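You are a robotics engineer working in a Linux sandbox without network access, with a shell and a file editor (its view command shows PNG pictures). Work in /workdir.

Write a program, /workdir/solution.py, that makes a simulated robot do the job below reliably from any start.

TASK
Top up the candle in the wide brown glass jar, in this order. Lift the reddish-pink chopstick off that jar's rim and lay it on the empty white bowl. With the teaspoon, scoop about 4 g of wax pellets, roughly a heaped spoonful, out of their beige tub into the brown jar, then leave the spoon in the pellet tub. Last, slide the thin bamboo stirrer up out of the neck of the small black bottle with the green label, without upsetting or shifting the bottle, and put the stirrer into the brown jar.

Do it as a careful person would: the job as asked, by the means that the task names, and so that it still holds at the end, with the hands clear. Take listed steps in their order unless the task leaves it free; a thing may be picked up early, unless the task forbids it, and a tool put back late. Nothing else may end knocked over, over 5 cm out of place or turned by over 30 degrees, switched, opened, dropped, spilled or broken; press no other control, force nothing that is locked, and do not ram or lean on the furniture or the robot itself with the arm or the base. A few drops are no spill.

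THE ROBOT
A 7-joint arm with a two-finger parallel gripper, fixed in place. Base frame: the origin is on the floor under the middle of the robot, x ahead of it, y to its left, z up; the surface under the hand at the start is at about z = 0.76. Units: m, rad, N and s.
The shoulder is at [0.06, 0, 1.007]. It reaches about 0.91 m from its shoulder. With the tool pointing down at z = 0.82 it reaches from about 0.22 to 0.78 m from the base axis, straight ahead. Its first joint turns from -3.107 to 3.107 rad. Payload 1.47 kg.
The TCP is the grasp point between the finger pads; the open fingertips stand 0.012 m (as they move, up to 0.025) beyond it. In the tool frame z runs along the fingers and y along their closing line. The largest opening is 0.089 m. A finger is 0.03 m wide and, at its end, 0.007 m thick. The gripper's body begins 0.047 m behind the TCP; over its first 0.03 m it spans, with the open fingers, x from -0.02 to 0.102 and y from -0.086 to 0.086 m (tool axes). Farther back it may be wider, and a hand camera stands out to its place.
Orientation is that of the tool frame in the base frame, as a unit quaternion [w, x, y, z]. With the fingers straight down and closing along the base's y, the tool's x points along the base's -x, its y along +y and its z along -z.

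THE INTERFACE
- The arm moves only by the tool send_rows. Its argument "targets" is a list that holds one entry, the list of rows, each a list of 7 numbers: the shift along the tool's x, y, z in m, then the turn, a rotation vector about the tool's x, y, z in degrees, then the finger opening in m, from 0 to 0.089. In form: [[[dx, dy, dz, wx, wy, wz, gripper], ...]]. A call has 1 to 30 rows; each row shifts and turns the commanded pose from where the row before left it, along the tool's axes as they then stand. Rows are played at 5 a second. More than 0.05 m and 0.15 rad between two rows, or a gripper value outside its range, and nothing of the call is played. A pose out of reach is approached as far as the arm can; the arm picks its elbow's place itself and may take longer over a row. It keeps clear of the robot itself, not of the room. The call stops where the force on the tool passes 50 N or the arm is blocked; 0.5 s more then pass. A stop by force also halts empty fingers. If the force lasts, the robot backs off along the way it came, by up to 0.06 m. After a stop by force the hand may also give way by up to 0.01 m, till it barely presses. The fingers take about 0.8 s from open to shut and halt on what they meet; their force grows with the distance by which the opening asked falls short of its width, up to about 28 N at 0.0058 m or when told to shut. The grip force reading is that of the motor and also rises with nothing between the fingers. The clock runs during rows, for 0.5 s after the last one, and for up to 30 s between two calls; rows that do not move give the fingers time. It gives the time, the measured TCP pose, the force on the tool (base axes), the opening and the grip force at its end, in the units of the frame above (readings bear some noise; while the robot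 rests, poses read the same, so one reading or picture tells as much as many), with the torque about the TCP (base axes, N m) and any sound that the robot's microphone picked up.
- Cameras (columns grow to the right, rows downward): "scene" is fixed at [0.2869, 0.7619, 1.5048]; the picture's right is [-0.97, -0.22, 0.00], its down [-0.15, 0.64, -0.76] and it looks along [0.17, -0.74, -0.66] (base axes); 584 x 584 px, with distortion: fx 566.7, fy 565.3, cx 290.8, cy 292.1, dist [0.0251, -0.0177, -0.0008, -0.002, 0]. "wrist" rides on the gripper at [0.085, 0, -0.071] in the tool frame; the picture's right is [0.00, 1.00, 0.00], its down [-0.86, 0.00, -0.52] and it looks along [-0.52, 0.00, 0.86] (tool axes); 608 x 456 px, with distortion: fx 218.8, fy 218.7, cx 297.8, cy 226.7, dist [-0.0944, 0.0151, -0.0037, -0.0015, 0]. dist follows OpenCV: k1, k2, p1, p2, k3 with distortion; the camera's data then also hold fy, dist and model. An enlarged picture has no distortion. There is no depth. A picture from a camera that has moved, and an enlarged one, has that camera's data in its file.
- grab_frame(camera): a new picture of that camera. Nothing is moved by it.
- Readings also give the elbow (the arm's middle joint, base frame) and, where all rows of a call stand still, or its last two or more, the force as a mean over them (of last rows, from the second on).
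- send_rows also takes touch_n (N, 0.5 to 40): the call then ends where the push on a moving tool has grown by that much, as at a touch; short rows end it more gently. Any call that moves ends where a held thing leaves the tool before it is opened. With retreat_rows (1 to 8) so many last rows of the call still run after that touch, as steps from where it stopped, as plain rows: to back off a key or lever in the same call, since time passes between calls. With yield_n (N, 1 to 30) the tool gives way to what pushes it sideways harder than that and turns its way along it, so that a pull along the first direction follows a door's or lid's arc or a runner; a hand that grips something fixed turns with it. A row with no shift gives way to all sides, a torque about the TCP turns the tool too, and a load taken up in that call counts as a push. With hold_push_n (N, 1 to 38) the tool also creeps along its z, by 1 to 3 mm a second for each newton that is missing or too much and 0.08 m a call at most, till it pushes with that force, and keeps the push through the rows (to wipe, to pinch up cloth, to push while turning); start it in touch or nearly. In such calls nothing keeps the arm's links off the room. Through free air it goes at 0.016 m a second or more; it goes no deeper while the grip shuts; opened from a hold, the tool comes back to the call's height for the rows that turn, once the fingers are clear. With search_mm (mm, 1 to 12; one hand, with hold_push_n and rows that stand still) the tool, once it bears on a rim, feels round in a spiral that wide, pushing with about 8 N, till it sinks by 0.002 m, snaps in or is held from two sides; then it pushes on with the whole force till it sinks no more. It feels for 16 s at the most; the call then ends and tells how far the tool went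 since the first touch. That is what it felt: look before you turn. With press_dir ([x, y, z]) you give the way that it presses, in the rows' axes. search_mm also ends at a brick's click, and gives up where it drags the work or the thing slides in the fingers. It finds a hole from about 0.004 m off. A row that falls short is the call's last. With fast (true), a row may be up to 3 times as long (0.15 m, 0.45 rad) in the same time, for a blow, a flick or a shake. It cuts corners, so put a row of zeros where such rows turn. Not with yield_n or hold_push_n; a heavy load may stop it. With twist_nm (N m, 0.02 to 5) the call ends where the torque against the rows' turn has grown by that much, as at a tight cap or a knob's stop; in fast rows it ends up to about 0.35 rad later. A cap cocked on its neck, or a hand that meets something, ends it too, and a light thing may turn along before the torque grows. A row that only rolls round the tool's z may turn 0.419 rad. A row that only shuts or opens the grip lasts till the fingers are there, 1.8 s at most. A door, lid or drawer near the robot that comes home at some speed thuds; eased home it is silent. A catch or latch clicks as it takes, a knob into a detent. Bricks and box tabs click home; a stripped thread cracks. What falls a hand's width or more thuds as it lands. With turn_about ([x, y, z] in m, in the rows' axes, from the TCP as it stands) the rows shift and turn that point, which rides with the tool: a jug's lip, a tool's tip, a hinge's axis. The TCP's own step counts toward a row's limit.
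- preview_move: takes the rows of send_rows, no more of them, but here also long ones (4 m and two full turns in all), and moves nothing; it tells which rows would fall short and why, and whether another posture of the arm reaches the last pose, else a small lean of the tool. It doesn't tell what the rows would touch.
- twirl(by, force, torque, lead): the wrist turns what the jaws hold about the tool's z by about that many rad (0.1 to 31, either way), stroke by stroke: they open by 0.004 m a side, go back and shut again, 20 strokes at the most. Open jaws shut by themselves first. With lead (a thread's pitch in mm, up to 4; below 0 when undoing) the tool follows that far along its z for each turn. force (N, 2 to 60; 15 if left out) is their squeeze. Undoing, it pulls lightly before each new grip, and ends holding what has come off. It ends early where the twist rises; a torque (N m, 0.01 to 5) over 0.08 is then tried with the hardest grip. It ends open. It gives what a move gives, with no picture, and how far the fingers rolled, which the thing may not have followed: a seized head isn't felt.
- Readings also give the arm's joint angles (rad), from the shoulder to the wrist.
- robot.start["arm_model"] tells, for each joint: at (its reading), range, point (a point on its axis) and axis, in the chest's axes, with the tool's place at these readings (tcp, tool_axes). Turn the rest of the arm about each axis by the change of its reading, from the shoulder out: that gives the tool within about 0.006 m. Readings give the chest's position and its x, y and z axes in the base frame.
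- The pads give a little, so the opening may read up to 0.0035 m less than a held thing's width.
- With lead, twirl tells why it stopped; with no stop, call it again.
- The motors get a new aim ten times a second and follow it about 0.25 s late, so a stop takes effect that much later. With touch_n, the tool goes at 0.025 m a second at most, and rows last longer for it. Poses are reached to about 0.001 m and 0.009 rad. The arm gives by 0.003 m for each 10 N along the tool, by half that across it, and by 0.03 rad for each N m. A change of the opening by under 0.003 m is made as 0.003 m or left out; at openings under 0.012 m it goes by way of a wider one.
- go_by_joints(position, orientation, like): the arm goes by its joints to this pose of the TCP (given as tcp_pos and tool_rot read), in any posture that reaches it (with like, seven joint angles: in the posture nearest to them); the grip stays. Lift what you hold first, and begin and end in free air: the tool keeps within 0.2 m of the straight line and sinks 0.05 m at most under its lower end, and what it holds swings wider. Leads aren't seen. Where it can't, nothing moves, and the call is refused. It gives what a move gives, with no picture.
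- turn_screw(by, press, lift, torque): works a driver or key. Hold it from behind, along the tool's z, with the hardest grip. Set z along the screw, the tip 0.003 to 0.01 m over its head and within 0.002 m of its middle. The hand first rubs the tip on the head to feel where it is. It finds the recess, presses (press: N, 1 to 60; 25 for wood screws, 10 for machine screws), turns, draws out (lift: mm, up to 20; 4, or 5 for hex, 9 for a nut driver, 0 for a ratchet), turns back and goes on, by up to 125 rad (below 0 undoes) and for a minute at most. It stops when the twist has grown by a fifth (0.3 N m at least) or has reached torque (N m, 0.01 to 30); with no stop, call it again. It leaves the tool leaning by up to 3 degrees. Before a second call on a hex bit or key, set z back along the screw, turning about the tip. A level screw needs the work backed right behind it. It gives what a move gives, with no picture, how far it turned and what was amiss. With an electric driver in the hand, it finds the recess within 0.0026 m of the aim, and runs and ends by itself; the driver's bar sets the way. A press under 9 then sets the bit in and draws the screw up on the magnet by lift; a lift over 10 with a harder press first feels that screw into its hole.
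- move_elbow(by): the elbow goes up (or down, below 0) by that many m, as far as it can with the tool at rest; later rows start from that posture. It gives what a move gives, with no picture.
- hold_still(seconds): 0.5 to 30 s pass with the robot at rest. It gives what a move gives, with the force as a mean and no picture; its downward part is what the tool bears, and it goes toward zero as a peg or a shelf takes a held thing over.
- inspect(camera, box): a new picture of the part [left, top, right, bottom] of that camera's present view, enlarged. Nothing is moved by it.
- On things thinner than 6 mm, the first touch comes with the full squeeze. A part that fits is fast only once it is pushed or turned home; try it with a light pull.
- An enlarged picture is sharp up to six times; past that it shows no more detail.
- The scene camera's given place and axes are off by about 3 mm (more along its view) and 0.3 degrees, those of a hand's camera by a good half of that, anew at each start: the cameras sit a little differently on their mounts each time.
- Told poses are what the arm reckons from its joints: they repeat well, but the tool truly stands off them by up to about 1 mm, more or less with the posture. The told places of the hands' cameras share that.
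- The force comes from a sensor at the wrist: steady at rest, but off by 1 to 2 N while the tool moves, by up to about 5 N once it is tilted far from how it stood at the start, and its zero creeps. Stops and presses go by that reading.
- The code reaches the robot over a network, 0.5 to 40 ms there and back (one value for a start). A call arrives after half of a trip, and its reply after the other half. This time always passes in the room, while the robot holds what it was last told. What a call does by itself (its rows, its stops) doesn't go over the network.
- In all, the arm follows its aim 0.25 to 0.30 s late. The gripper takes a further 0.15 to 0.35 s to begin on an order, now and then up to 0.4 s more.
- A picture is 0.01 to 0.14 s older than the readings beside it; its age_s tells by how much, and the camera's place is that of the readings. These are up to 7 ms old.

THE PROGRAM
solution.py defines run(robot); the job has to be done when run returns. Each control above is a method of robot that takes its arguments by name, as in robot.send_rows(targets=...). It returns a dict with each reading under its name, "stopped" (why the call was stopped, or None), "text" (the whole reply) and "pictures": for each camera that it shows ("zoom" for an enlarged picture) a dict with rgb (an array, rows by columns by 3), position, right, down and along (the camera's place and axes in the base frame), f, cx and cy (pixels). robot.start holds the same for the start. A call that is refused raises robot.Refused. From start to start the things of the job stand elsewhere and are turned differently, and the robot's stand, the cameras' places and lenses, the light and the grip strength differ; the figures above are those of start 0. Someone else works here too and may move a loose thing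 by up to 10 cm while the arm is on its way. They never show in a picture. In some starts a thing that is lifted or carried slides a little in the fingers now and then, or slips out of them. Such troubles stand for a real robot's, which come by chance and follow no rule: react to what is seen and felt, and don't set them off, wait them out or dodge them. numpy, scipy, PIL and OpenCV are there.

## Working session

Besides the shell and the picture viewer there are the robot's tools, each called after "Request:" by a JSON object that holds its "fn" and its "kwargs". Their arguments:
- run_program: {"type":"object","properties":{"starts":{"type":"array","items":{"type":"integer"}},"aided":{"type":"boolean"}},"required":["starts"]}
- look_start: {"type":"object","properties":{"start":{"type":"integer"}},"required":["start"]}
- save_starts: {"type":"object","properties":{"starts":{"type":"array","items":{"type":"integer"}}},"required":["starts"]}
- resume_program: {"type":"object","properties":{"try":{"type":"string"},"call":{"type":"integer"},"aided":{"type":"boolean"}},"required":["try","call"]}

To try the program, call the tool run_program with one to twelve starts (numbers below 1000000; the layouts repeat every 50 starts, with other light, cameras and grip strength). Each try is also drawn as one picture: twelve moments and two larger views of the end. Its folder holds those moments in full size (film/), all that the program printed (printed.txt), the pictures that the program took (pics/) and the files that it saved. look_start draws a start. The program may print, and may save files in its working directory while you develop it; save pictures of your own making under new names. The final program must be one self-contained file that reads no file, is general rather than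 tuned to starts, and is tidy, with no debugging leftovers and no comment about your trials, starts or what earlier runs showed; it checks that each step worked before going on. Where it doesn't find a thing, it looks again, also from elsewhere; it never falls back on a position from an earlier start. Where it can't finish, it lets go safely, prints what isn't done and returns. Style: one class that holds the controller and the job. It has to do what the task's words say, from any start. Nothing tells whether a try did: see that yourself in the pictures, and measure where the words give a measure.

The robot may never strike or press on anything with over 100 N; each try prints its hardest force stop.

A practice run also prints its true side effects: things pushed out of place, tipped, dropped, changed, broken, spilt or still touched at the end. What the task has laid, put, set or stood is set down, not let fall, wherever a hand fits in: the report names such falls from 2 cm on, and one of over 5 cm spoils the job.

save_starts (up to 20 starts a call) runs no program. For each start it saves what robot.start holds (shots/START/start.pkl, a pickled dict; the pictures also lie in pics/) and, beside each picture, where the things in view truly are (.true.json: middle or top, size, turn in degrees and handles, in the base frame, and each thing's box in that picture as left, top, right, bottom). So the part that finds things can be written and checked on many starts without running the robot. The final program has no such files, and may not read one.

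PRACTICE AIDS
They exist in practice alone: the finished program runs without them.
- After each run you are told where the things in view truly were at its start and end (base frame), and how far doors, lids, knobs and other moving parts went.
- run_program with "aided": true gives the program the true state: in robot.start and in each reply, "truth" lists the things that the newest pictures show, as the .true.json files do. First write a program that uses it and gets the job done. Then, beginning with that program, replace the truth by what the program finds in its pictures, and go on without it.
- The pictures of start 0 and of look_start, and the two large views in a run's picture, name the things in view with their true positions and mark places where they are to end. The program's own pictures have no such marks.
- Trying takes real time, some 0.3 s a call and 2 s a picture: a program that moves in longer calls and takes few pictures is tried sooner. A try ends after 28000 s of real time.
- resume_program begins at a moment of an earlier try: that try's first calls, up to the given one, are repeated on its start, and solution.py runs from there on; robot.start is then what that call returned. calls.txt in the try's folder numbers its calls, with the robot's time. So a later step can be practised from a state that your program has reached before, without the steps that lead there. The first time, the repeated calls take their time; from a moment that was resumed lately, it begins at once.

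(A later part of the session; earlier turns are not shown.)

```bash
cd /workdir; ls; ls dev src; wc -l src/*; cat dev/build.sh; cat src/a_head.py src/a3_class.py
```

```text
__pycache__
dev
pics
runs
shots
solution.py
src
start0
dev:
aided.py
base.py
build.sh
data.py
e1.py
e2.py
e3.py
e4.py
e5.py
e6.py
fake.py
hold.pkl
kin.py
m1.png
m2.png
mont.py
o7.txt
p1.py
p10.py
p11.py
p12.py
p13.py
p14.py
p15.py
p16.py
p17.py
p18.py
p19.py
p2.py
p20.py
p21.py
p3.py
p4.py
p5.py
p6.py
p7.py
p8.py
p9.py
pv.py
seg.npy
stub.py
summ.py
t1.py
t2.py
t3.py
t4.py
t5.py
tools.py
truth.py
watch.py
x1.py
x2.py
x3.py

src:
a2_pic.py
a3_class.py
a_head.py
b_core.py
c_see.py
d_job.py
  311 src/a2_pic.py
    3 src/a3_class.py
  127 src/a_head.py
  274 src/b_core.py
  202 src/c_see.py
  323 src/d_job.py
 1240 total
#!/bin/bash
cd /workdir; cat src/a_head.py src/a2_pic.py src/a3_class.py src/b_core.py src/c_see.py src/d_job.py "$@" > solution.py; python3 -m py_compile solution.py
"""Tops up a candle: chopstick onto the bowl, a spoonful of pellets and the stirrer into the jar.

Poses are 4 x 4 matrices in the base frame, lengths are in m and angles in degrees.
"""

from itertools import product

import cv2
import numpy as np
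from scipy import ndimage, optimize, signal
from scipy.spatial.transform import Rotation

TABLE = 0.76
FREE_AIR = TABLE + 0.21
UP = np.array([0.0, 0.0, 1.0])

FINGER_TIP = 0.025
WIDE_OPEN = 0.089
AJAR = 0.026

# Straight edges of a wide-open finger in the tool frame, with y counted from its pad.
FINGER_EDGES = np.array([
    [(0.0108, 0.0, 0.0105), (-0.0112, 0.0, 0.0105)], [(-0.0137, 0.0, 0.008), (-0.0137, 0.0, -0.016)],
    [(0.0133, 0.009, 0.010), (0.0133, 0.009, -0.002)], [(0.0133, 0.003, 0.0128), (0.0133, 0.008, 0.0128)]])

# Round things as (radius, height) outlines; a vessel's outline ends at its rim.
OUTLINES = {
    "bowl": [(0.0, 0.008), (0.028, 0.008), (0.064, 0.056)],
    "tub": [(0.052, 0.0), (0.057, 0.088)],
    "jar": [(0.061, 0.0), (0.061, 0.055), (0.050, 0.066), (0.050, 0.079)],
}
WICK = [(0.006, 0.0), (0.006, 0.113), (0.0, 0.113)]
BOTTLE = [(0.013, 0.0), (0.013, 0.06)]
RINGS = {"bowl": [(0.064, 0.054)], "tub": [(0.0572, 0.087)],
         "jar": [(0.0612, 0.054), (0.0607, 0.003), (0.0618, 0.048), (0.049, 0.081)]}
RIM = {name: TABLE + outline[-1][1] for name, outline in OUTLINES.items()}

# Sticks as (length, radius), and the mix of (light, red, yellow) in which they stand out.
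STICKS = {"chopstick": (0.215, 0.0036), "stirrer": (0.15, 0.0025)}
TINTS = {"chopstick": (0.0, 5.0, -3.5), "stirrer": (2.0, -4.0, 0.0)}

# The spoon as (along, half width, height) from the middle of its bowl's brim, lying on the table.
SPOON_BRIM = 0.010
SPOON_HANDLE = np.array([
    (-0.117, 0.0010, -0.0075), (-0.115, 0.0034, -0.0078), (-0.110, 0.0046, -0.0082),
    (-0.097, 0.0046, -0.0078), (-0.087, 0.0042, -0.0060), (-0.077, 0.0038, -0.0037),
    (-0.057, 0.0028, -0.0005), (-0.040, 0.0022, 0.0024), (-0.030, 0.0022, 0.0030),
    (-0.025, 0.0027, 0.0022)])
SPOON_BOWL = np.array([
    (-0.0225, 0.0034, 0.0015), (-0.0190, 0.0079, 0.0008), (-0.0140, 0.0114, 0.0),
    (-0.0080, 0.0137, -0.0005), (0.0, 0.0144, -0.0007), (0.0070, 0.0135, -0.0007),
    (0.0130, 0.0110, -0.0005), (0.0190, 0.0078, 0.0), (0.0225, 0.0040, 0.0),
    (0.0233, 0.0010, 0.0)])
SPOON_GRIP = -0.052

# The spoon's ways in the tub, as (forward of its middle, over its rim, pitch).
SCOOP = [(-0.005, 0.045, 0), (-0.010, 0.012, 48), (-0.010, -0.018, 48), (0.004, -0.038, 46),
         (0.025, -0.038, 37), (0.027, -0.028, 30), (0.027, -0.017, 22), (0.024, -0.007, 15),
         (0.018, 0.004, 8), (0.010, 0.018, -2), (0.000, 0.045, -2)]
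REST = [(0.0, 0.045, 0), (0.004, 0.010, 32), (0.010, -0.015, 32), (0.024, -0.029, 29)]


def unit(vector):
    vector = np.asarray(vector, float)
    return vector / np.linalg.norm(vector, axis=-1, keepdims=True)


def shift(*offset):
    pose = np.eye(4)
    pose[:3, 3] = np.ravel(offset)
    return pose


def turn(axis, angle):
    axis = np.eye(3)["xyz".index(axis)] if isinstance(axis, str) else unit(axis)
    pose = np.eye(4)
    pose[:3, :3] = cv2.Rodrigues(axis * np.radians(angle))[0]
    return pose


def inverse(pose):
    return np.linalg.inv(pose)


def apply(pose, points):
    return np.asarray(points, float) @ pose[:3, :3].T + pose[:3, 3]


def heading(vector):
    return np.degrees(np.arctan2(vector[1], vector[0]))


def gap(first, second):
    """The distance and the angle between two poses."""
    cosine = (np.trace(first[:3, :3].T @ second[:3, :3]) - 1) / 2
    return np.linalg.norm(first[:3, 3] - second[:3, 3]), np.degrees(np.arccos(np.clip(cosine, -1, 1)))


def blend(first, second, share):
    pose = np.eye(4)
    twist = Rotation.from_matrix(first[:3, :3].T @ second[:3, :3]).as_rotvec()
    pose[:3, :3] = first[:3, :3] @ Rotation.from_rotvec(twist * share).as_matrix()
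    pose[:3, 3] = first[:3, 3] + share * (second[:3, 3] - first[:3, 3])
    return pose


def subdivide(poses, step, angle):
    """The poses after the first, with enough between them to keep to this step and angle."""
    path = []
    for first, second in zip(poses, poses[1:]):
        distance, rotation = gap(first, second)
        count = max(1, int(np.ceil(max(distance / step, rotation / angle))))
        path += [blend(first, second, k / count) for k in range(1, count)] + [second]
    return path


def hand(azimuth, lean=0.0):
    """Fingers down, the camera toward the azimuth, the fingertips leaning that way too."""
    return turn("z", azimuth) @ turn("y", -lean) @ turn("x", 180)


def along(origin, direction):
    """A stick's frame: x along it and z as near to up as can be."""
    direction = unit(direction)
    return shift(origin) @ turn("z", heading(direction)) @ turn("y", -np.degrees(np.arcsin(direction[2])))


class CandleJob:
    """The controller and the job. A step that goes wrong raises RuntimeError and is tried again."""
```

```bash
cd /workdir; cat src/a2_pic.py
```

```text
# -------------------------------------------------------------------- reading pictures

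def develop(picture):
    """Adds the layers that the scores read: colour (light, red, yellow, roughness) and edges."""
    red, green, blue = np.moveaxis(np.log(picture["rgb"].astype(np.float32) + 20), 2, 0)
    colour = cv2.GaussianBlur(np.dstack([(red + green + blue) / 3, red - green, green - blue]), (0, 0), 0.7)
    slope = (cv2.Sobel(colour, -1, 1, 0) + 1j * cv2.Sobel(colour, -1, 0, 1)) / 8
    energy, grain = (np.abs(slope) ** 2).sum(2), (slope ** 2).sum(2)
    grain = np.dstack([grain.real, grain.imag])
    edges = grain / (cv2.dilate(energy, np.ones((3, 3))) + 2e-4)[..., None]
    lined = np.linalg.norm(cv2.GaussianBlur(grain, (0, 0), 2), axis=2)
    rough = np.sqrt(np.maximum(cv2.GaussianBlur(energy, (0, 0), 2) - lined, 0))
    return {"fy": picture["f"], "dist": np.zeros(5), **picture, "position": np.array(picture["position"]),
            "axes": np.array([picture["right"], picture["down"], picture["along"]]),
            "colour": np.dstack([colour, rough]), "edges": edges}


def project(picture, points):
    """The columns and rows at which a picture shows the points."""
    x, y, z = np.moveaxis(((points - picture["position"]) @ picture["axes"].T).astype(np.float32), -1, 0)
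    z = np.maximum(z, 0.47 * np.hypot(x, y) + 1e-6)
    x, y = x / z, y / z
    k1, k2, p1, p2, k3 = map(float, picture["dist"])
    square = x * x + y * y
    scale = 1 + square * (k1 + square * (k2 + square * k3)) + 2 * (p1 * y + p2 * x)
    return (picture["cx"] - 0.5 + picture["f"] * (x * scale + p2 * square),
            picture["cy"] - 0.5 + picture["fy"] * (y * scale + p1 * square))


def read(layer, columns, rows):
    """A layer's channels at these places; not a number where they are out of sight."""
    count = columns.size
    maps = [np.resize(part, (count // 1024 + 1, 1024)) for part in (columns, rows)]
    values = cv2.remap(layer, *maps, cv2.INTER_LINEAR, borderValue=(np.nan,) * 4)
    return values.reshape(-1, layer.shape[2])[:count].T.reshape(-1, *columns.shape)


def colours(picture, points):
    return read(picture["colour"], *project(picture, points))


def average(values):
    """The mean along the last axis of what is in sight, or not a number if that is too little."""
    seen = np.isfinite(values).sum(-1)
    return np.nansum(values, -1) / np.where(3 * seen > values.shape[-1], seen, np.nan)


def match(picture, outlines):
    """How well edges run along outlines (..., point, xyz), from about 0 to 1."""
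    columns, rows = project(picture, outlines)
    across, down = np.gradient(columns, axis=-1), np.gradient(rows, axis=-1)
    real, imaginary = read(picture["edges"], columns, rows)
    agreement = real * (down * down - across * across) - 2 * imaginary * across * down
    agreement /= across * across + down * down + 1e-9
    return np.nansum(agreement, -1) / np.maximum(np.isfinite(agreement).sum(-1), 0.7 * rows.shape[-1])


def pixel_size(picture, point):
    return np.linalg.norm(point - picture["position"]) / picture["f"]


def lattice(*ranges):
    return np.stack(np.meshgrid(*ranges, indexing="ij"), -1).reshape(-1, len(ranges))


def patch(centre, radius, step):
    """Places (x, y) that cover a disc."""
    offsets = lattice(*[np.arange(-(radius // step), radius // step + 1) * step] * 2)
    return centre[:2] + offsets[np.linalg.norm(offsets, axis=1) <= radius]


def circle(radius, height, count):
    angles = np.linspace(0, 2 * np.pi, count, endpoint=False)
    return np.c_[radius * np.cos(angles), radius * np.sin(angles), np.full(count, height)]


def placed(shape, places, plane=shift(0, 0, TABLE)):
    """A shape at each of the places (x, y) or (x, y, angle) in a plane."""
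    spin = np.exp(1j * np.radians(places[:, 2:])) if places.shape[1] > 2 else 1.0
    flat = (shape[:, 0] + 1j * shape[:, 1]) * spin + places[:, :1] + 1j * places[:, 1:2]
    return apply(plane, np.stack([flat.real, flat.imag, np.broadcast_to(shape[:, 2], flat.shape)], -1))


def turned(places, step):
    """Each of the places (x, y) at every azimuth."""
    azimuths = np.arange(0, 360, step)
    return np.c_[np.repeat(places, len(azimuths), axis=0), np.tile(azimuths, len(places))]


def rate(score, guesses):
    parts = [score(guesses[begin:begin + 10000]) for begin in range(0, len(guesses), 10000)]
    return np.nan_to_num(np.concatenate(parts), nan=-9.0)


def best(score, guesses, count):
    return guesses[np.argsort(-rate(score, guesses))[:count]]


def climb(score, guess, steps):
    """The top of the score next to the guess, as (score, place)."""
    moves = lattice(*[(0.0, -step, step) for step in steps])
    for _ in range(4):
        for _ in range(12):
            values = rate(score, guess + moves)
            guess = guess + moves[values.argmax()]
            if not values.argmax():
                break
        moves = moves / 2
    return values.max(), guess


def peaks(score, guesses, steps, count=1):
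    """The highest tops of the score that lie apart, as (score, place)."""
    guesses, tops = best(score, guesses, 3000), []
    while len(guesses) and len(tops) < count + 2:
        tops.append(climb(score, guesses[0], steps))
        guesses = guesses[np.linalg.norm(guesses[:, :2] - guesses[0, :2], axis=1) > 8 * steps[0]]
    return sorted(tops, key=lambda top: -top[0])[:count]


def vessel_looks(picture, name, places):
    """From -1 to 1: whether what stands at the places has this vessel's colour and texture."""
    radius, height = RINGS[name][0]
    inside = np.vstack([circle(0.016, height - 0.015, 5), circle(0.033, height - 0.015, 10)])
    if name == "jar":
        inside = circle(0.057, 0.058, 16)
    light, red, yellow, rough = average(colours(picture, placed(inside, places)))
    if name == "bowl":
        signs = [(0.04 - rough) / 0.02, (0.3 - red - yellow) / 0.1, (light - 4.8) / 0.2]
    elif name == "tub":
        signs = [(rough - 0.05) / 0.02, (0.25 - red) / 0.1, (light - 4.3) / 0.2, (yellow - 0.02) / 0.05]
    else:
        around = average(colours(picture, placed(circle(radius + 0.025, height / 2, 12), places))[0])
        signs = [(around - light - 0.05) / 0.3, (4.65 - light) / 0.3, (red + yellow - 0.15) / 0.1]
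    return np.clip(np.min(signs, axis=0), -1, 1)


def silhouette(picture, name, places, count):
    """For each direction, the point of a vessel's rings that shows farthest out."""
    rings = np.array([placed(circle(*ring, count), places) for ring in RINGS[name]])
    sight = rings - picture["position"]
    outward = (sight * circle(1, 0, count)).sum(-1) / -sight[..., 2]
    return np.take_along_axis(rings, outward.argmax(0)[None, ..., None], 0)[0]


def vessels_in(picture, name, centre, radius, count=1):
    """The likeliest places of a vessel around the centre, as (score, place)."""
    def looks(places):
        return vessel_looks(picture, name, places)

    def score(places, points=64):
        return match(picture, silhouette(picture, name, places, points)) + 0.3 * (looks(places) - 1)

    step = max(0.001, 1.3 * pixel_size(picture, np.r_[centre[:2], RIM[name]]))
    guesses = patch(centre, radius, step)
    guesses = np.vstack([guesses[rate(looks, guesses) > 0], centre[:2]])
    return peaks(score, best(lambda places: score(places, 16), guesses, 2000), (step, step), count)


def spoon_outline(begin=0, fineness=2):
    side = np.vstack([SPOON_HANDLE[begin:], SPOON_BOWL])
    side = np.linspace(side[:-1], side[1:], fineness, endpoint=False, axis=1).reshape(-1, 3)
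    return np.vstack([side, side[::-1] * (1, -1, 1)])


def shade(picture, shape, places):
    """How light and how colourful the picture is on a shape."""
    light, red, yellow, _ = colours(picture, placed(shape + UP * SPOON_BRIM, places))
    return average(light), average(np.abs(red) + np.abs(yellow))


def spoons_in(picture, centre, radius, count=1):
    """The likeliest places (x, y, azimuth) of the spoon's bowl around the centre, as (score, place)."""
    def steel(inside, around, places):
        (light, colour), (outer_light, outer_colour) = (shade(picture, shape, places) for shape in (inside, around))
        return np.min([1.5 * (outer_colour - colour), 1.0 - 3 * colour, 0.8 - 2 * (outer_light - light)], axis=0)

    def bowl(places):
        return steel(circle(0.008, 0, 8), circle(0.03, 0, 12), places)

    def looks(places):
        whole = np.vstack([SPOON_HANDLE[2:] * (1, 0, 1), circle(0.009, 0, 10) * (1.7, 1, 1)])
        beside = np.vstack([SPOON_HANDLE[2:], SPOON_BOWL[::2]]) + (0, 0.007, 0)
        return np.minimum(bowl(places), steel(whole, np.vstack([beside, beside * (1, -1, 1)]), places))

    def score(places):
        outline = placed(spoon_outline() + UP * SPOON_BRIM, places)
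        return match(picture, outline) + np.clip(looks(places), -0.3, 0.3) - 0.3

    step = 1.3 * pixel_size(picture, np.r_[centre[:2], TABLE])
    guesses = best(looks, turned(best(bowl, patch(centre, radius, 0.004), 1500), 4), 5000)
    return peaks(score, guesses, (step, step, 1.5), count)


def held_spoon(picture, spoon):
    """How the spoon has turned and slid between the pads, as (score, change to its pose)."""
    pivot = shift(SPOON_GRIP, 0, 0) @ turn("x", 90)
    shape, plane = apply(inverse(pivot), spoon_outline(8, 4)), spoon @ pivot

    def score(moves):
        return match(picture, placed(shape, moves * (1, 0, 1), plane) + moves[:, 1, None, None] * plane[:3, 2])

    moves = lattice(np.arange(-0.012, 0.0125, 0.001), np.arange(-0.002, 0.0022, 0.0005), np.arange(-20, 21, 2))
    value, (slide, aside, pitch) = peaks(score, moves, (0.0005, 0.0003, 1.0))[0]
    return value, pivot @ shift(slide, 0, aside) @ turn("z", pitch) @ inverse(pivot)


def ridge(picture, name, ends, count=40):
    """From -1 to 1: how much of the way between pairs of ends runs along this kind of stick."""
    first, second = ends[..., :1, :], ends[..., 1:, :]
    points = first + (np.arange(count)[:, None] + 0.5) / count * (second - first)
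    sight = points - picture["position"]
    side = unit(np.cross(second - first, sight))
    radius = STICKS[name][1]
    outer = 1.4 * radius + np.linalg.norm(sight, axis=-1, keepdims=True) / picture["f"]
    left, near, far, right = (np.tensordot(TINTS[name], colours(picture, points + offset * side)[:3], 1)
                              for offset in (-outer, -0.4 * radius, 0.4 * radius, outer))
    return np.nan_to_num(np.tanh(np.minimum(near - left, far - right))).mean(-1)


def stick_score(picture, name, ends):
    """Highest where the ends are those of the stick, or of the part of it that shows."""
    columns, rows = project(picture, ends)
    length = np.hypot(np.diff(columns), np.diff(rows))[..., 0] * pixel_size(picture, ends.mean((0, 1)))
    return (ridge(picture, name, ends, 100) - 0.25) * length


def sticks_in(picture, name, centre, radius, count=1):
    """The likeliest sticks around the centre, as (score, their ends as if at the centre's height)."""
    piece = np.outer((-0.2, 0.2), (STICKS[name][0], 0, 0)) + UP * (centre[2] - TABLE)

    def spot(places):
        tint = np.tensordot(TINTS[name], colours(picture, placed(cross, places))[:3], 1)
        return tint[:, 0] - tint[:, 1:].reshape(-1, 2, 2).max(2).min(1)

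    def ends(guesses):
        return np.insert(guesses.reshape(-1, 2, 2), 2, centre[2], axis=2)

    def score(guesses):
        return stick_score(picture, name, ends(guesses))

    cross = np.vstack([(0, 0, piece[0, 2]), circle(0.01, piece[0, 2], 4)[[0, 2, 1, 3]]])
    guesses = turned(best(spot, patch(centre, radius, 0.002), 1500), 6)
    found = []
    for _, place in peaks(lambda places: ridge(picture, name, placed(piece, places), 12),
                          guesses[guesses[:, 2] < 180], (0.003, 0.003, 2), count + 2):
        first, second = placed(piece, place[None])[0, :, :2]
        spans = lattice(np.arange(-2, 0.5, 0.1), np.arange(0.55, 3, 0.1))
        guess = best(score, (first + spans[..., None] * (second - first)).reshape(-1, 4), 1)[0]
        value, guess = climb(score, guess, (0.002,) * 4)
        found.append((value / STICKS[name][0], ends(guess)[0]))
    return sorted(found, key=lambda top: -top[0])[:count]


def triangulate(first, second, name, ends):
    """Slides a stick's ends along the first picture's lines of sight to where the second shows it."""
    def at(heights):
        sight = ends - first["position"]
        return first["position"] + sight * ((heights - first["position"][2]) / sight[:, 2])[..., None]

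    def score(heights):
        return stick_score(second, name, at(heights))

    levels = np.arange(TABLE - 0.01, TABLE + 0.18, 0.003)
    heights = peaks(score, lattice(levels, levels), (0.002, 0.002))[0][1]
    for level in np.array([TABLE, RIM["bowl"], RIM["jar"]]) + STICKS[name][1]:
        if np.abs(heights - level).max() < 0.008:
            heights = np.full(2, level)
    return ridge(second, name, at(heights)), at(heights)


def bottle_looks(picture, places):
    """From -1 to 1: whether a small dark bottle with a green label stands at the places."""
    label, glass = (np.median(colours(picture, placed(circle(0.009, height, 9), places)), axis=-1)
                    for height in (0.014, 0.037))
    around = average(colours(picture, placed(circle(0.03, 0.028, 12), places))[0])
    signs = [(around - np.maximum(label[0], glass[0]) - 0.15) / 0.5, (0.28 - glass[1]) / 0.12,
             (label[2] - label[1]) / 0.1]
    return np.clip(np.min(signs, axis=0), -1, 1)


def bottles_in(picture, centre, radius, count=1):
    """The likeliest places of the bottle with the stirrer in it, as (score, place)."""
    stirrer = np.array([(0.004, 0, 0.065), (0.019, 0, 0.148)])

    def score(places):
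        return np.minimum(bottle_looks(picture, places), ridge(picture, "stirrer", placed(stirrer, places), 12))

    guesses = best(lambda places: bottle_looks(picture, places), patch(centre, radius, 0.003), 1000)
    return peaks(score, turned(guesses, 20), (0.003, 0.003, 10), count)


def standing_stirrer(pictures, bottle):
    """The stirrer in a bottle near this place as (score, its points at the neck and the top)."""
    def ends(guesses):
        return np.insert(guesses.reshape(-1, 2, 2), 2, TABLE + np.array([0.062, 0.149]), axis=2)

    def score(guesses):
        return np.mean([ridge(picture, "stirrer", ends(guesses), 20) for picture in pictures], axis=0)

    def sharper(guesses):
        points, total = np.linspace(*np.moveaxis(ends(guesses), 1, 0), 40, axis=1), score(guesses)
        for picture, radius in product(pictures, np.array([1, -1]) * STICKS["stirrer"][1]):
            side = unit(np.cross(points[:, -1:] - points[:, :1], points - picture["position"]))
            total += match(picture, points + radius * side) / len(pictures)
        return total

    offsets = lattice(*[np.arange(-0.012, 0.013, 0.003)] * 2, *[np.arange(-0.021, 0.022, 0.003)] * 2)
    offsets[:, 2:] += offsets[:, :2]
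    guess = peaks(sharper, best(score, np.tile(bottle[:2], 2) + offsets, 200), (0.001,) * 4)[0][1][None]
    return score(guess)[0], ends(guess)[0]
```

```bash
cd /workdir; cat src/b_core.py
```

```text
    def __init__(self, robot):
        self.robot = robot
        self.reading = robot.start
        self.pose = self.measured_pose()
        self.grip = min(WIDE_OPEN, robot.start["opening"])
        self.load_arm(robot.start)
        self.load_cameras(robot.start)
        self.overview = None
        self.seen = {}
        self.vessels = {}
        self.sticks = {}
        self.spoon = None
        self.bottle = None
        self.held = None
        self.hold = None
        self.disturbed = False
        self.poured = False

    # ---------------------------------------------------------------- the arm's model

    def load_arm(self, start):
        model = start["arm_model"]
        chest = shift(start["chest position"])
        chest[:3, :3] = np.transpose(start["chest axes"])
        self.joint_zero = np.array(model["at"])
        self.joint_range = np.array(model["range"])
        self.joint_points = apply(chest, model["point"])
        self.joint_axes = unit(model["axis"]) @ chest[:3, :3].T
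        self.joint_cross = np.cross(np.eye(3), self.joint_axes[:, None])
        self.tool_zero = chest @ shift(model["tcp"])
        self.tool_zero[:3, :3] = Rotation.from_matrix(
            chest[:3, :3] @ np.transpose(model["tool_axes"])).as_matrix()
        self.shoulder = self.joint_points[1]

    def forward(self, joints):
        """The tool's pose and the Jacobian at these joint angles."""
        angles = (joints - self.joint_zero)[:, None, None]
        cross = self.joint_cross
        turns = np.eye(3) + np.sin(angles) * cross + (1 - np.cos(angles)) * (cross @ cross)
        link, points, axes = np.eye(4), np.empty((7, 3)), np.empty((7, 3))
        for k in range(7):
            points[k] = link[:3, :3] @ self.joint_points[k] + link[:3, 3]
            axes[k] = link[:3, :3] @ self.joint_axes[k]
            link[:3, :3] = link[:3, :3] @ turns[k]
            link[:3, 3] = points[k] - link[:3, :3] @ self.joint_points[k]
        pose = link @ self.tool_zero
        return pose, np.vstack([np.cross(axes, pose[:3, 3] - points).T, 0.3 * axes.T])

    def solve(self, pose, joints, relax=0.0):
        """Joint angles near these that reach the pose with some reserve, or None."""
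        low, high = self.joint_range.T
        for count in range(45 if relax else 15):
            now, jacobian = self.forward(joints)
            twist = cv2.Rodrigues(pose[:3, :3] @ now[:3, :3].T)[0].ravel()
            error = np.r_[pose[:3, 3] - now[:3, 3], 0.3 * twist]
            inverted = jacobian.T @ np.linalg.inv(jacobian @ jacobian.T + 2e-4 * np.eye(6))
            wish = 1.2 * (np.maximum(low + 0.3 - joints, 0) - np.maximum(joints - high + 0.3, 0))
            wish[2] -= relax * joints[2]
            change = inverted @ error + (wish - inverted @ jacobian @ wish) * (count < 35)
            if np.linalg.norm(error) < 1e-3 and (not relax or np.abs(change).max() < 3e-3):
                return joints if joints[3] > 0.65 else None
            change *= min(1.0, 0.4 / np.abs(change).max())
            joints = np.clip(joints + change, low + 0.04, high - 0.04)
        return None

    def postures(self, pose):
        """Yields postures that reach the pose, the plainest first."""
        outward = self.outward(pose[:3, 3])
        roll = np.radians((outward - heading(pose[:3, 1]) + 90) % 360 - 180)
        outward = np.radians(outward)
        seeds = [(0.0, 0.0, roll)]
        seeds += [(side, 0.0, roll) for side in (0.9, -0.9)]
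        seeds += [(side, -2.0 * side, roll + 2.0 * side) for side in (1.2, -1.2)]
        for swivel, forearm, wrist in seeds:
            wrist = np.clip((wrist + np.pi) % (2 * np.pi) - np.pi, -2.8, 2.8)
            seed = np.array([outward - 0.7 * swivel, 0.3, swivel, 1.6, forearm, 1.0, wrist])
            joints = self.solve(pose, seed, relax=0.02 if swivel else 0.3)
            if joints is not None:
                yield joints

    def follow(self, joints, poses):
        """The posture after going through the poses, or None if the arm can't."""
        for pose in subdivide([self.forward(joints)[0]] + list(poses), 0.05, 15):
            joints = self.solve(pose, joints)
            if joints is None:
                return None
        return joints

    def reachable(self, poses):
        """Whether the arm can go through the poses from its plainest posture at the first."""
        joints = next(self.postures(poses[0]), None)
        return joints is not None and self.follow(joints, poses[1:]) is not None

    def outward(self, point):
        return heading(np.asarray(point)[:2] - self.shoulder[:2])

    # ---------------------------------------------------------------- keeping clear

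    @staticmethod
    def hand_points(opening):
        """Points on the fingers, their links, the gripper's body, the camera and the wrist."""
        half = opening / 2
        slices = [  # z, the values of x, the values of y (mirrored)
            (0.025, (-0.016, 0, 0.016), (half, half + 0.007)),
            (0.012, (-0.016, 0, 0.016), (half, half + 0.014)),
            (-0.005, (-0.016, 0.016), (half, half + 0.015)),
            (-0.022, (-0.016, 0.016), (half, half + 0.017)),
            (-0.036, (-0.012, 0.012), (half + 0.015, half + 0.031)),
            (-0.050, (-0.008, 0.008), (half + 0.044,)),
            (-0.050, (-0.021, 0.021), (0, 0.025, 0.05)),
            (-0.066, (-0.008, 0.008), (half + 0.053,)),
            (-0.085, (-0.027, 0.027), (0.025, 0.053)),
            (-0.085, (-0.066, -0.04), (0.016,)),
            (-0.130, (-0.066,), (0.016,)),
            (-0.064, (0.097,), (0.014,)), (-0.077, (0.074,), (0.014,)),
            (-0.087, (0.112,), (0.014,)), (-0.100, (0.06, 0.09), (0.014,)),
            (-0.130, (-0.036, 0.036), (0, 0.05)),
            (-0.190, (-0.042, 0, 0.042), (0, 0.055)),
            (-0.260, (-0.05, 0, 0.05), (0, 0.05))]
        return np.array([(x, side * y, z) for z, xs, ys in slices
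                         for x, y, side in product(xs, ys, (1, -1))])

    @staticmethod
    def distance_to_outline(points, centre, outline):
        local = np.c_[np.linalg.norm(points[:, :2] - centre[:2], axis=1), points[:, 2] - TABLE]
        nearest = np.inf
        for first, second in zip(np.array(outline), np.array(outline)[1:]):
            edge = second - first
            share = np.clip((local - first) @ edge / (edge @ edge), 0, 1)
            nearest = min(nearest, np.linalg.norm(local - first - share[:, None] * edge, axis=1).min())
        return nearest

    def clearance(self, poses, shape, spare=()):
        """The least distance from a shape, taken through the poses, to the known things."""
        path = [poses[0]] + subdivide(poses, 0.012, 8)
        points = np.vstack([apply(pose, shape) for pose in path])
        solids = [(centre, OUTLINES[name]) for name, centre in self.vessels.items() if name not in spare]
        if "jar" in self.vessels and "wick" not in spare:
            solids.append((self.vessels["jar"], WICK))
        if self.bottle is not None and "bottle" not in spare:
            solids.append((self.bottle, BOTTLE))
        room = [self.distance_to_outline(points, centre, outline) for centre, outline in solids]
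        if "table" not in spare:
            room.append(points[:, 2].min() - TABLE)
        for name, stick in self.sticks.items():
            if name not in spare and name != self.held:
                local = apply(inverse(stick), points)
                local[:, 0] -= np.clip(local[:, 0], 0, STICKS[name][0])
                room.append(np.linalg.norm(local, axis=1).min() - STICKS[name][1])
        return min(room, default=np.inf)

    @staticmethod
    def shape_of(name):
        if name == "spoon":
            return np.vstack([SPOON_HANDLE, SPOON_BOWL, SPOON_BOWL * (1, -1, 1), (0, 0, -SPOON_BRIM)])
        return np.outer(np.linspace(0, STICKS[name][0], 30), (1, 0, 0))

    def raised(self, pose):
        """The pose, lifted until the hand and what it holds are above everything on the table."""
        shape = self.hand_points(self.grip)
        if self.held:
            shape = np.vstack([shape, apply(inverse(self.hold), self.shape_of(self.held))])
        return shift(UP * max(0.0, FREE_AIR - apply(pose, shape)[:, 2].min())) @ pose

    # ---------------------------------------------------------------- moving

    def measured_pose(self):
        pose = shift(self.reading["tcp_pos"])
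        pose[:3, :3] = Rotation.from_quat(np.roll(self.reading["tool_rot"], -1)).as_matrix()
        return pose

    def joints(self):
        return np.array(self.reading["joint angles"])

    def rows(self, poses):
        rows = []
        for first, second in zip([self.pose] + poses, poses):
            step = inverse(first) @ second
            twist = Rotation.from_matrix(step[:3, :3]).as_rotvec(degrees=True)
            rows.append([*step[:3, 3].tolist(), *twist.tolist(), float(self.grip)])
        return rows

    def arrive(self, reading, goal):
        """Takes in a move's reading; tells whether the tool got to its goal."""
        self.reading = reading
        measured = self.measured_pose()
        distance, angle = gap(measured, goal)
        there = not reading["stopped"] and distance < 0.004 and angle < 1.5
        self.pose = blend(goal, measured, 0.5) if there else measured
        if self.held and reading["opening"] < 0.0015:
            name, self.held = self.held, None
            self.seen[name] = measured[:2, 3]
            raise RuntimeError(f"the {name} slipped out of the fingers")
        return there

    def move(self, poses, step=0.03, angle=7.0, touch=None):
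        """Goes through the poses. With touch (N), tells whether a touch ended the move."""
        path = subdivide([self.pose] + list(poses), step, angle)
        options = {"touch_n": touch} if touch else {}
        for begin in range(0, len(path), 30):
            part = path[begin:begin + 30]
            reading = self.robot.send_rows(targets=[self.rows(part)], **options)
            if not self.arrive(reading, part[-1]):
                if touch and reading["stopped"]:
                    return True
                if reading["stopped"] or gap(self.pose, part[-1])[0] > 0.012:
                    raise RuntimeError(reading["stopped"] or "the arm fell short")
        return False

    def creep(self, poses, step=0.005):
        """Goes slowly through the poses, where nothing is meant to be touched hard."""
        if self.move(poses, step, 3.0, touch=4.0):
            raise RuntimeError("the hand met something on its way")

    def touch_down(self, pose, step, force):
        """Goes toward the pose until something stops the tool twice at the same place."""
        place = None
        while self.move([pose], step, 2.0, touch=force):
            if place is not None and gap(place, self.pose)[0] < 0.002:
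                return True
            place = self.pose
        return False

    def rise(self):
        """Lifts the hand into free air, drawing it in where the arm is too far stretched."""
        above = self.raised(self.pose)
        if gap(self.pose, above)[0] > 0.005:
            inward = -unit(np.r_[(above[:3, 3] - self.shoulder)[:2], 0])
            options = [shift(inward * distance) @ above for distance in (0.0, 0.02, 0.04, 0.06)]
            self.move([next((pose for pose in options if self.follow(self.joints(), [pose]) is not None),
                            options[-1])])

    def can_move(self, poses):
        """Asks the robot whether it can go through the poses from where it is."""
        reply = self.robot.preview_move(targets=[self.rows(list(poses))])
        return not str(reply.get("would fall short", "")).startswith("row")

    def travel(self, pose, then=()):
        """Goes by free air to the pose, in a posture from which the poses after it can be reached."""
        above = self.raised(pose)
        self.rise()
        for joints in self.postures(above):
            if self.follow(joints, [pose, *then]) is None:
                continue
            orientation = np.roll(Rotation.from_matrix(above[:3, :3]).as_quat(), 1)
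            try:
                reading = self.robot.go_by_joints(
                    position=above[:3, 3].tolist(), orientation=orientation.tolist(), like=joints.tolist())
            except self.robot.Refused:
                continue
            if not self.arrive(reading, above) and reading["stopped"]:
                raise RuntimeError(reading["stopped"])
            if not then or self.can_move([pose, *then]):
                if gap(self.pose, pose)[0] > 0.002:
                    self.move([pose])
                return True
        return False

        self.grip = opening
        self.arrive(self.robot.send_rows(targets=[self.rows([self.pose] * 2)]), self.pose)
        return self.reading["opening"]

    def take(self, name, hold):
        """Shuts the fingers on a thing; hold is the tool's pose in that thing's frame."""
        if not 0.003 < self.set_grip(0.0) < 0.012:
            self.set_grip(AJAR)
            raise RuntimeError(f"the fingers missed the {name}")
        self.held, self.hold = name, hold

    def release(self):
        self.held = None
        self.set_grip(0.018)
```

```bash
cd /workdir; cat src/c_see.py
```

```text
    # ---------------------------------------------------------------- looking

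    def load_cameras(self, start):
        """Notes where the bench is and, by the open fingers, how far the hand camera is off its told place."""
        scene, wrist = start["pictures"]["scene"], develop(start["pictures"]["wrist"])
        eye, look = np.array(scene["position"]), np.array(scene["along"])
        self.bench = eye + look * (TABLE - eye[2]) / look[2]
        self.wrist = apply(inverse(self.pose), wrist["position"])
        edges = np.linspace(FINGER_EDGES[:, 0], FINGER_EDGES[:, 1], 12, axis=1) + (0, self.grip / 2, 0)
        edges = np.vstack([edges, edges * (1, -1, 1)])

        def score(errors):
            return match(wrist, apply(self.pose, edges - errors[:, None, None])).mean(-1)

        value, error = peaks(score, lattice(*[np.arange(-0.007, 0.0075, 0.001)] * 3), (0.0006,) * 3)[0]
        self.camera_error = error if value > 0.45 else np.zeros(3)

    def look(self, at_held=False):
        """A picture from the hand camera; the hand and what it holds are left out unless asked for."""
        picture = develop(self.robot.grab_frame(camera="wrist")["pictures"]["wrist"])
        picture["position"] += self.pose[:3, :3] @ self.camera_error
        return picture if at_held else self.blank_hand(picture)

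    def blank_hand(self, picture):
        points = self.hand_points(self.reading["opening"])
        fingers = points[(points[:, 2] > -0.07) & (np.abs(points[:, 0]) < 0.02)]
        body = lattice((0.022, -0.03), np.linspace(-0.062, 0.062, 7), (-0.046, -0.065))
        parts = [body] + [fingers[(side * fingers[:, 1] >= 0) & (low <= fingers[:, 2]) & (fingers[:, 2] <= high)]
                          for side in (1, -1) for low, high in ((-0.025, 0.03), (-0.07, -0.02))]
        if self.held:
            cube = lattice(*[(-0.004, 0.004)] * 3)
            parts.append(apply(inverse(self.hold), self.shape_of(self.held)[:, None] + cube).reshape(-1, 3))
        mask = np.zeros(picture["rgb"].shape[:2], np.uint8)
        for part in parts:
            corners = np.transpose(project(picture, apply(self.measured_pose(), part))).astype(np.int32)
            cv2.fillConvexPoly(mask, cv2.convexHull(corners), 1)
        hidden = cv2.dilate(mask, np.ones((7, 7))) > 0
        picture["colour"][hidden] = picture["edges"][hidden] = np.nan
        return picture

    def view_of(self, point, distance=0.36, slant=0, swing=0):
        """A picture of a point from about this slant, and this swing round from the robot's side."""
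        options = product((0, 10, 20, 32, -10, -20), (0, 20, -20, 40, -40, 70, -70, 100, -100))
        for more, further in sorted(options, key=lambda option: abs(option[0]) + abs(option[1]) / 2):
            pose = self.raised(shift(point) @ turn("z", self.outward(point) + swing + further)
                               @ turn("y", -slant - more) @ shift(0, 0, distance) @ hand(0, 9) @ shift(-self.wrist))
            joints = next(self.postures(pose), None)
            if joints is not None and joints[3] < 2.85 and self.travel(pose):
                return self.look()
        raise RuntimeError("there is no place to look from")

    def lookouts(self):
        """Yields wide pictures of the bench: the last one taken, then new ones from other places."""
        if self.overview:
            yield self.overview
        for distance, swing in ((0.55, 0), (0.4, 0), (0.55, 40), (0.55, -40), (0.4, 80), (0.4, -80)):
            place = self.shoulder + distance * turn("z", self.outward(self.bench) + swing)[:3, 0]
            self.overview = self.view_of((*place[:2], TABLE), 0.52, 10)
            yield self.overview
            if not swing:
                yield develop(self.robot.grab_frame(camera="scene")["pictures"]["scene"])

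    def leads(self, name):
        """Yields places where a thing may be: where it was last seen, then what wide pictures suggest."""
        if name in self.seen:
            yield self.seen[name]
        for picture in self.lookouts():
            if name in RINGS:
                tops = [top for top in vessels_in(picture, name, self.bench, 0.7, 2) if top[0] > 0.33]
            elif name == "spoon":
                tops = [top for top in spoons_in(picture, self.bench, 0.7, 2) if top[0] > 0.35]
            else:
                tops = [(value, ends.mean(0)) for value, ends in
                        sticks_in(picture, name, (*self.bench[:2], TABLE + 0.03), 0.7, 2) if value > 0.4]
                if name == "stirrer":
                    tops = [top for top in bottles_in(picture, self.bench, 0.7) if top[0] > 0.55] + tops
            yield from (place[:2] for _, place in tops if 0.15 < np.linalg.norm(place[:2] - self.shoulder[:2]) < 0.95)

    def find(self, name):
        """Measures where a thing is, from close by."""
        measure = {"spoon": self.measure_spoon, "chopstick": self.measure_stick,
                   "stirrer": self.measure_stirrer}.get(name, self.measure_vessel)
        if not any(measure(name, place) for place in self.leads(name)):
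            raise RuntimeError(f"the {name} can't be found")

    def close_in(self, search, place):
        """Searches from over a place, and again from over what turns up farther off."""
        for _ in range(3):
            value, found = search(self.view_of((*place[:2], TABLE)), place, 0.2)[0]
            if value < 0.28 or np.linalg.norm(found[:2] - place[:2]) < 0.05:
                break
            place = found
        return value, found

    def measure_vessel(self, name, place):
        value, place = self.close_in(lambda picture, *area: vessels_in(picture, name, *area), place)
        if value > 0.35:
            self.seen[name] = self.vessels[name] = place
        return value > 0.35

    def measure_spoon(self, name, lead):
        value, place = self.close_in(spoons_in, lead)
        if value > 0.36:
            self.disturbed |= name in self.seen
            self.note_spoon(place)
        return value > 0.36

    def note_spoon(self, place):
        self.seen["spoon"] = place[:2]
        self.spoon = shift(*place[:2], TABLE + SPOON_BRIM) @ turn("z", place[2])

    def measure_stick(self, name, place):
        """Finds a lying or leaning stick from above, and its height from one side."""
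        centre = np.r_[place, TABLE + 0.04]
        first = self.view_of(centre, 0.34)
        tops = [ends for value, ends in sticks_in(first, name, centre, 0.16, 3) if value > 0.25]
        if not tops:
            return False
        swing = (heading(tops[0][1] - tops[0][0]) - self.outward(centre)) % 180 - 90
        second = self.view_of(tops[0].mean(0), 0.34, 30, np.clip(swing, -60, 60))
        length = STICKS[name][0]
        for ends in tops:
            value, ends = triangulate(first, second, name, ends)
            low, high = ends[np.argsort(ends[:, 2])]
            shortfall = length - np.linalg.norm(high - low)
            in_jar = np.linalg.norm(low[:2] - self.vessels["jar"]) < 0.06 and high[2] - low[2] > 0.025
            if value > 0.4 and -0.02 < shortfall < (0.07 if in_jar else 0.02):
                direction = unit(high - low)
                self.sticks[name] = along(low - direction * shortfall * (1.0 if in_jar else 0.5), direction)
                self.seen[name] = ends.mean(0)[:2]
                return True
        return False

    def measure_stirrer(self, name, place):
        """Finds the stirrer standing in its bottle, from three sides, or else lying."""
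        picture = self.view_of((*place, TABLE + 0.08), 0.3, 42)
        value, bottle = bottles_in(picture, place, 0.15)[0]
        if value > 0.55:
            pictures = [picture] + [self.view_of((*bottle[:2], TABLE + 0.08), 0.3, 42, swing) for swing in (-40, 40)]
            value, (neck, top) = standing_stirrer(pictures, bottle)
            if value > 0.5:
                direction = unit(top - neck)
                self.sticks[name] = along(neck + direction * (TABLE + 0.004 - neck[2]) / direction[2], direction)
                self.seen[name] = self.bottle = neck[:2] - 0.014 * direction[:2]
                return True
        return self.measure_stick(name, place)

    def confirm_stick(self, name):
        """Makes sure that the stick is still ahead of the fingers, and corrects its place sideways."""
        picture, stick = self.look(), self.sticks[name]
        if stick[2, 0] > 0.9:
            there = rate(lambda places: bottle_looks(picture, places), patch(self.bottle, 0.004, 0.002)).max() > 0.25
        else:
            ends, side = apply(stick, self.shape_of(name)[[0, -1]]), self.pose[:3, 1]
            value, offsets = peaks(lambda offsets: ridge(picture, name, ends + offsets[..., None] * side),
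                                   lattice(*[np.arange(-0.008, 0.0085, 0.001)] * 2), (0.0005, 0.0005))[0]
            there = value > 0.15
            if there:
                low, high = ends + offsets[:, None] * side
                self.sticks[name] = along(low, high - low)
        if not there:
            raise RuntimeError(f"the {name} was moved")

    def confirm_spoon(self):
        value, place = spoons_in(self.look(), self.seen["spoon"], 0.02)[0]
        before = self.spoon
        if value > 0.25:
            self.note_spoon(place)
        distance, angle = gap(before, self.spoon)
        if value <= 0.25 or distance > 0.007 or angle > 5:
            raise RuntimeError("the spoon was moved")

    def has_moved(self, name):
        """Looks at a vessel under the hand; tells whether the hand has to be lined up anew."""
        before = self.vessels[name]
        for height in (0.0, 0.1):
            if height:
                self.move([shift(UP * height) @ self.pose], 0.008)
            value, place = vessels_in(self.look(), name, before, 0.13)[0]
            distance = np.linalg.norm(place - before)
            if value > 0.38:
                self.seen[name] = self.vessels[name] = place
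                return height > 0 or distance > 0.004
            if value > 0.1 and distance < 0.025 and not height:
                return False
        self.find(name)
        return True

    def has_slid(self):
        """Looks at the empty spoon in the fingers; tells whether its hold had to be corrected."""
        value, change = held_spoon(self.look(at_held=True), self.measured_pose() @ inverse(self.hold))
        distance, angle = gap(np.eye(4), change)
        if value < 0.27 or (distance < 0.003 and angle < 3):
            return False
        self.hold = inverse(change) @ self.hold
        return True

    def spoon_roughness(self):
        """How rough the inside of the spoon's bowl looks; pellets make it twice as rough or more."""
        inside = np.insert(patch(np.zeros(2), 0.011, 0.0012) * (1.6, 1), 2, 0, axis=1)
        return np.median(colours(self.look(at_held=True), apply(self.measured_pose() @ inverse(self.hold), inside))[3])
```

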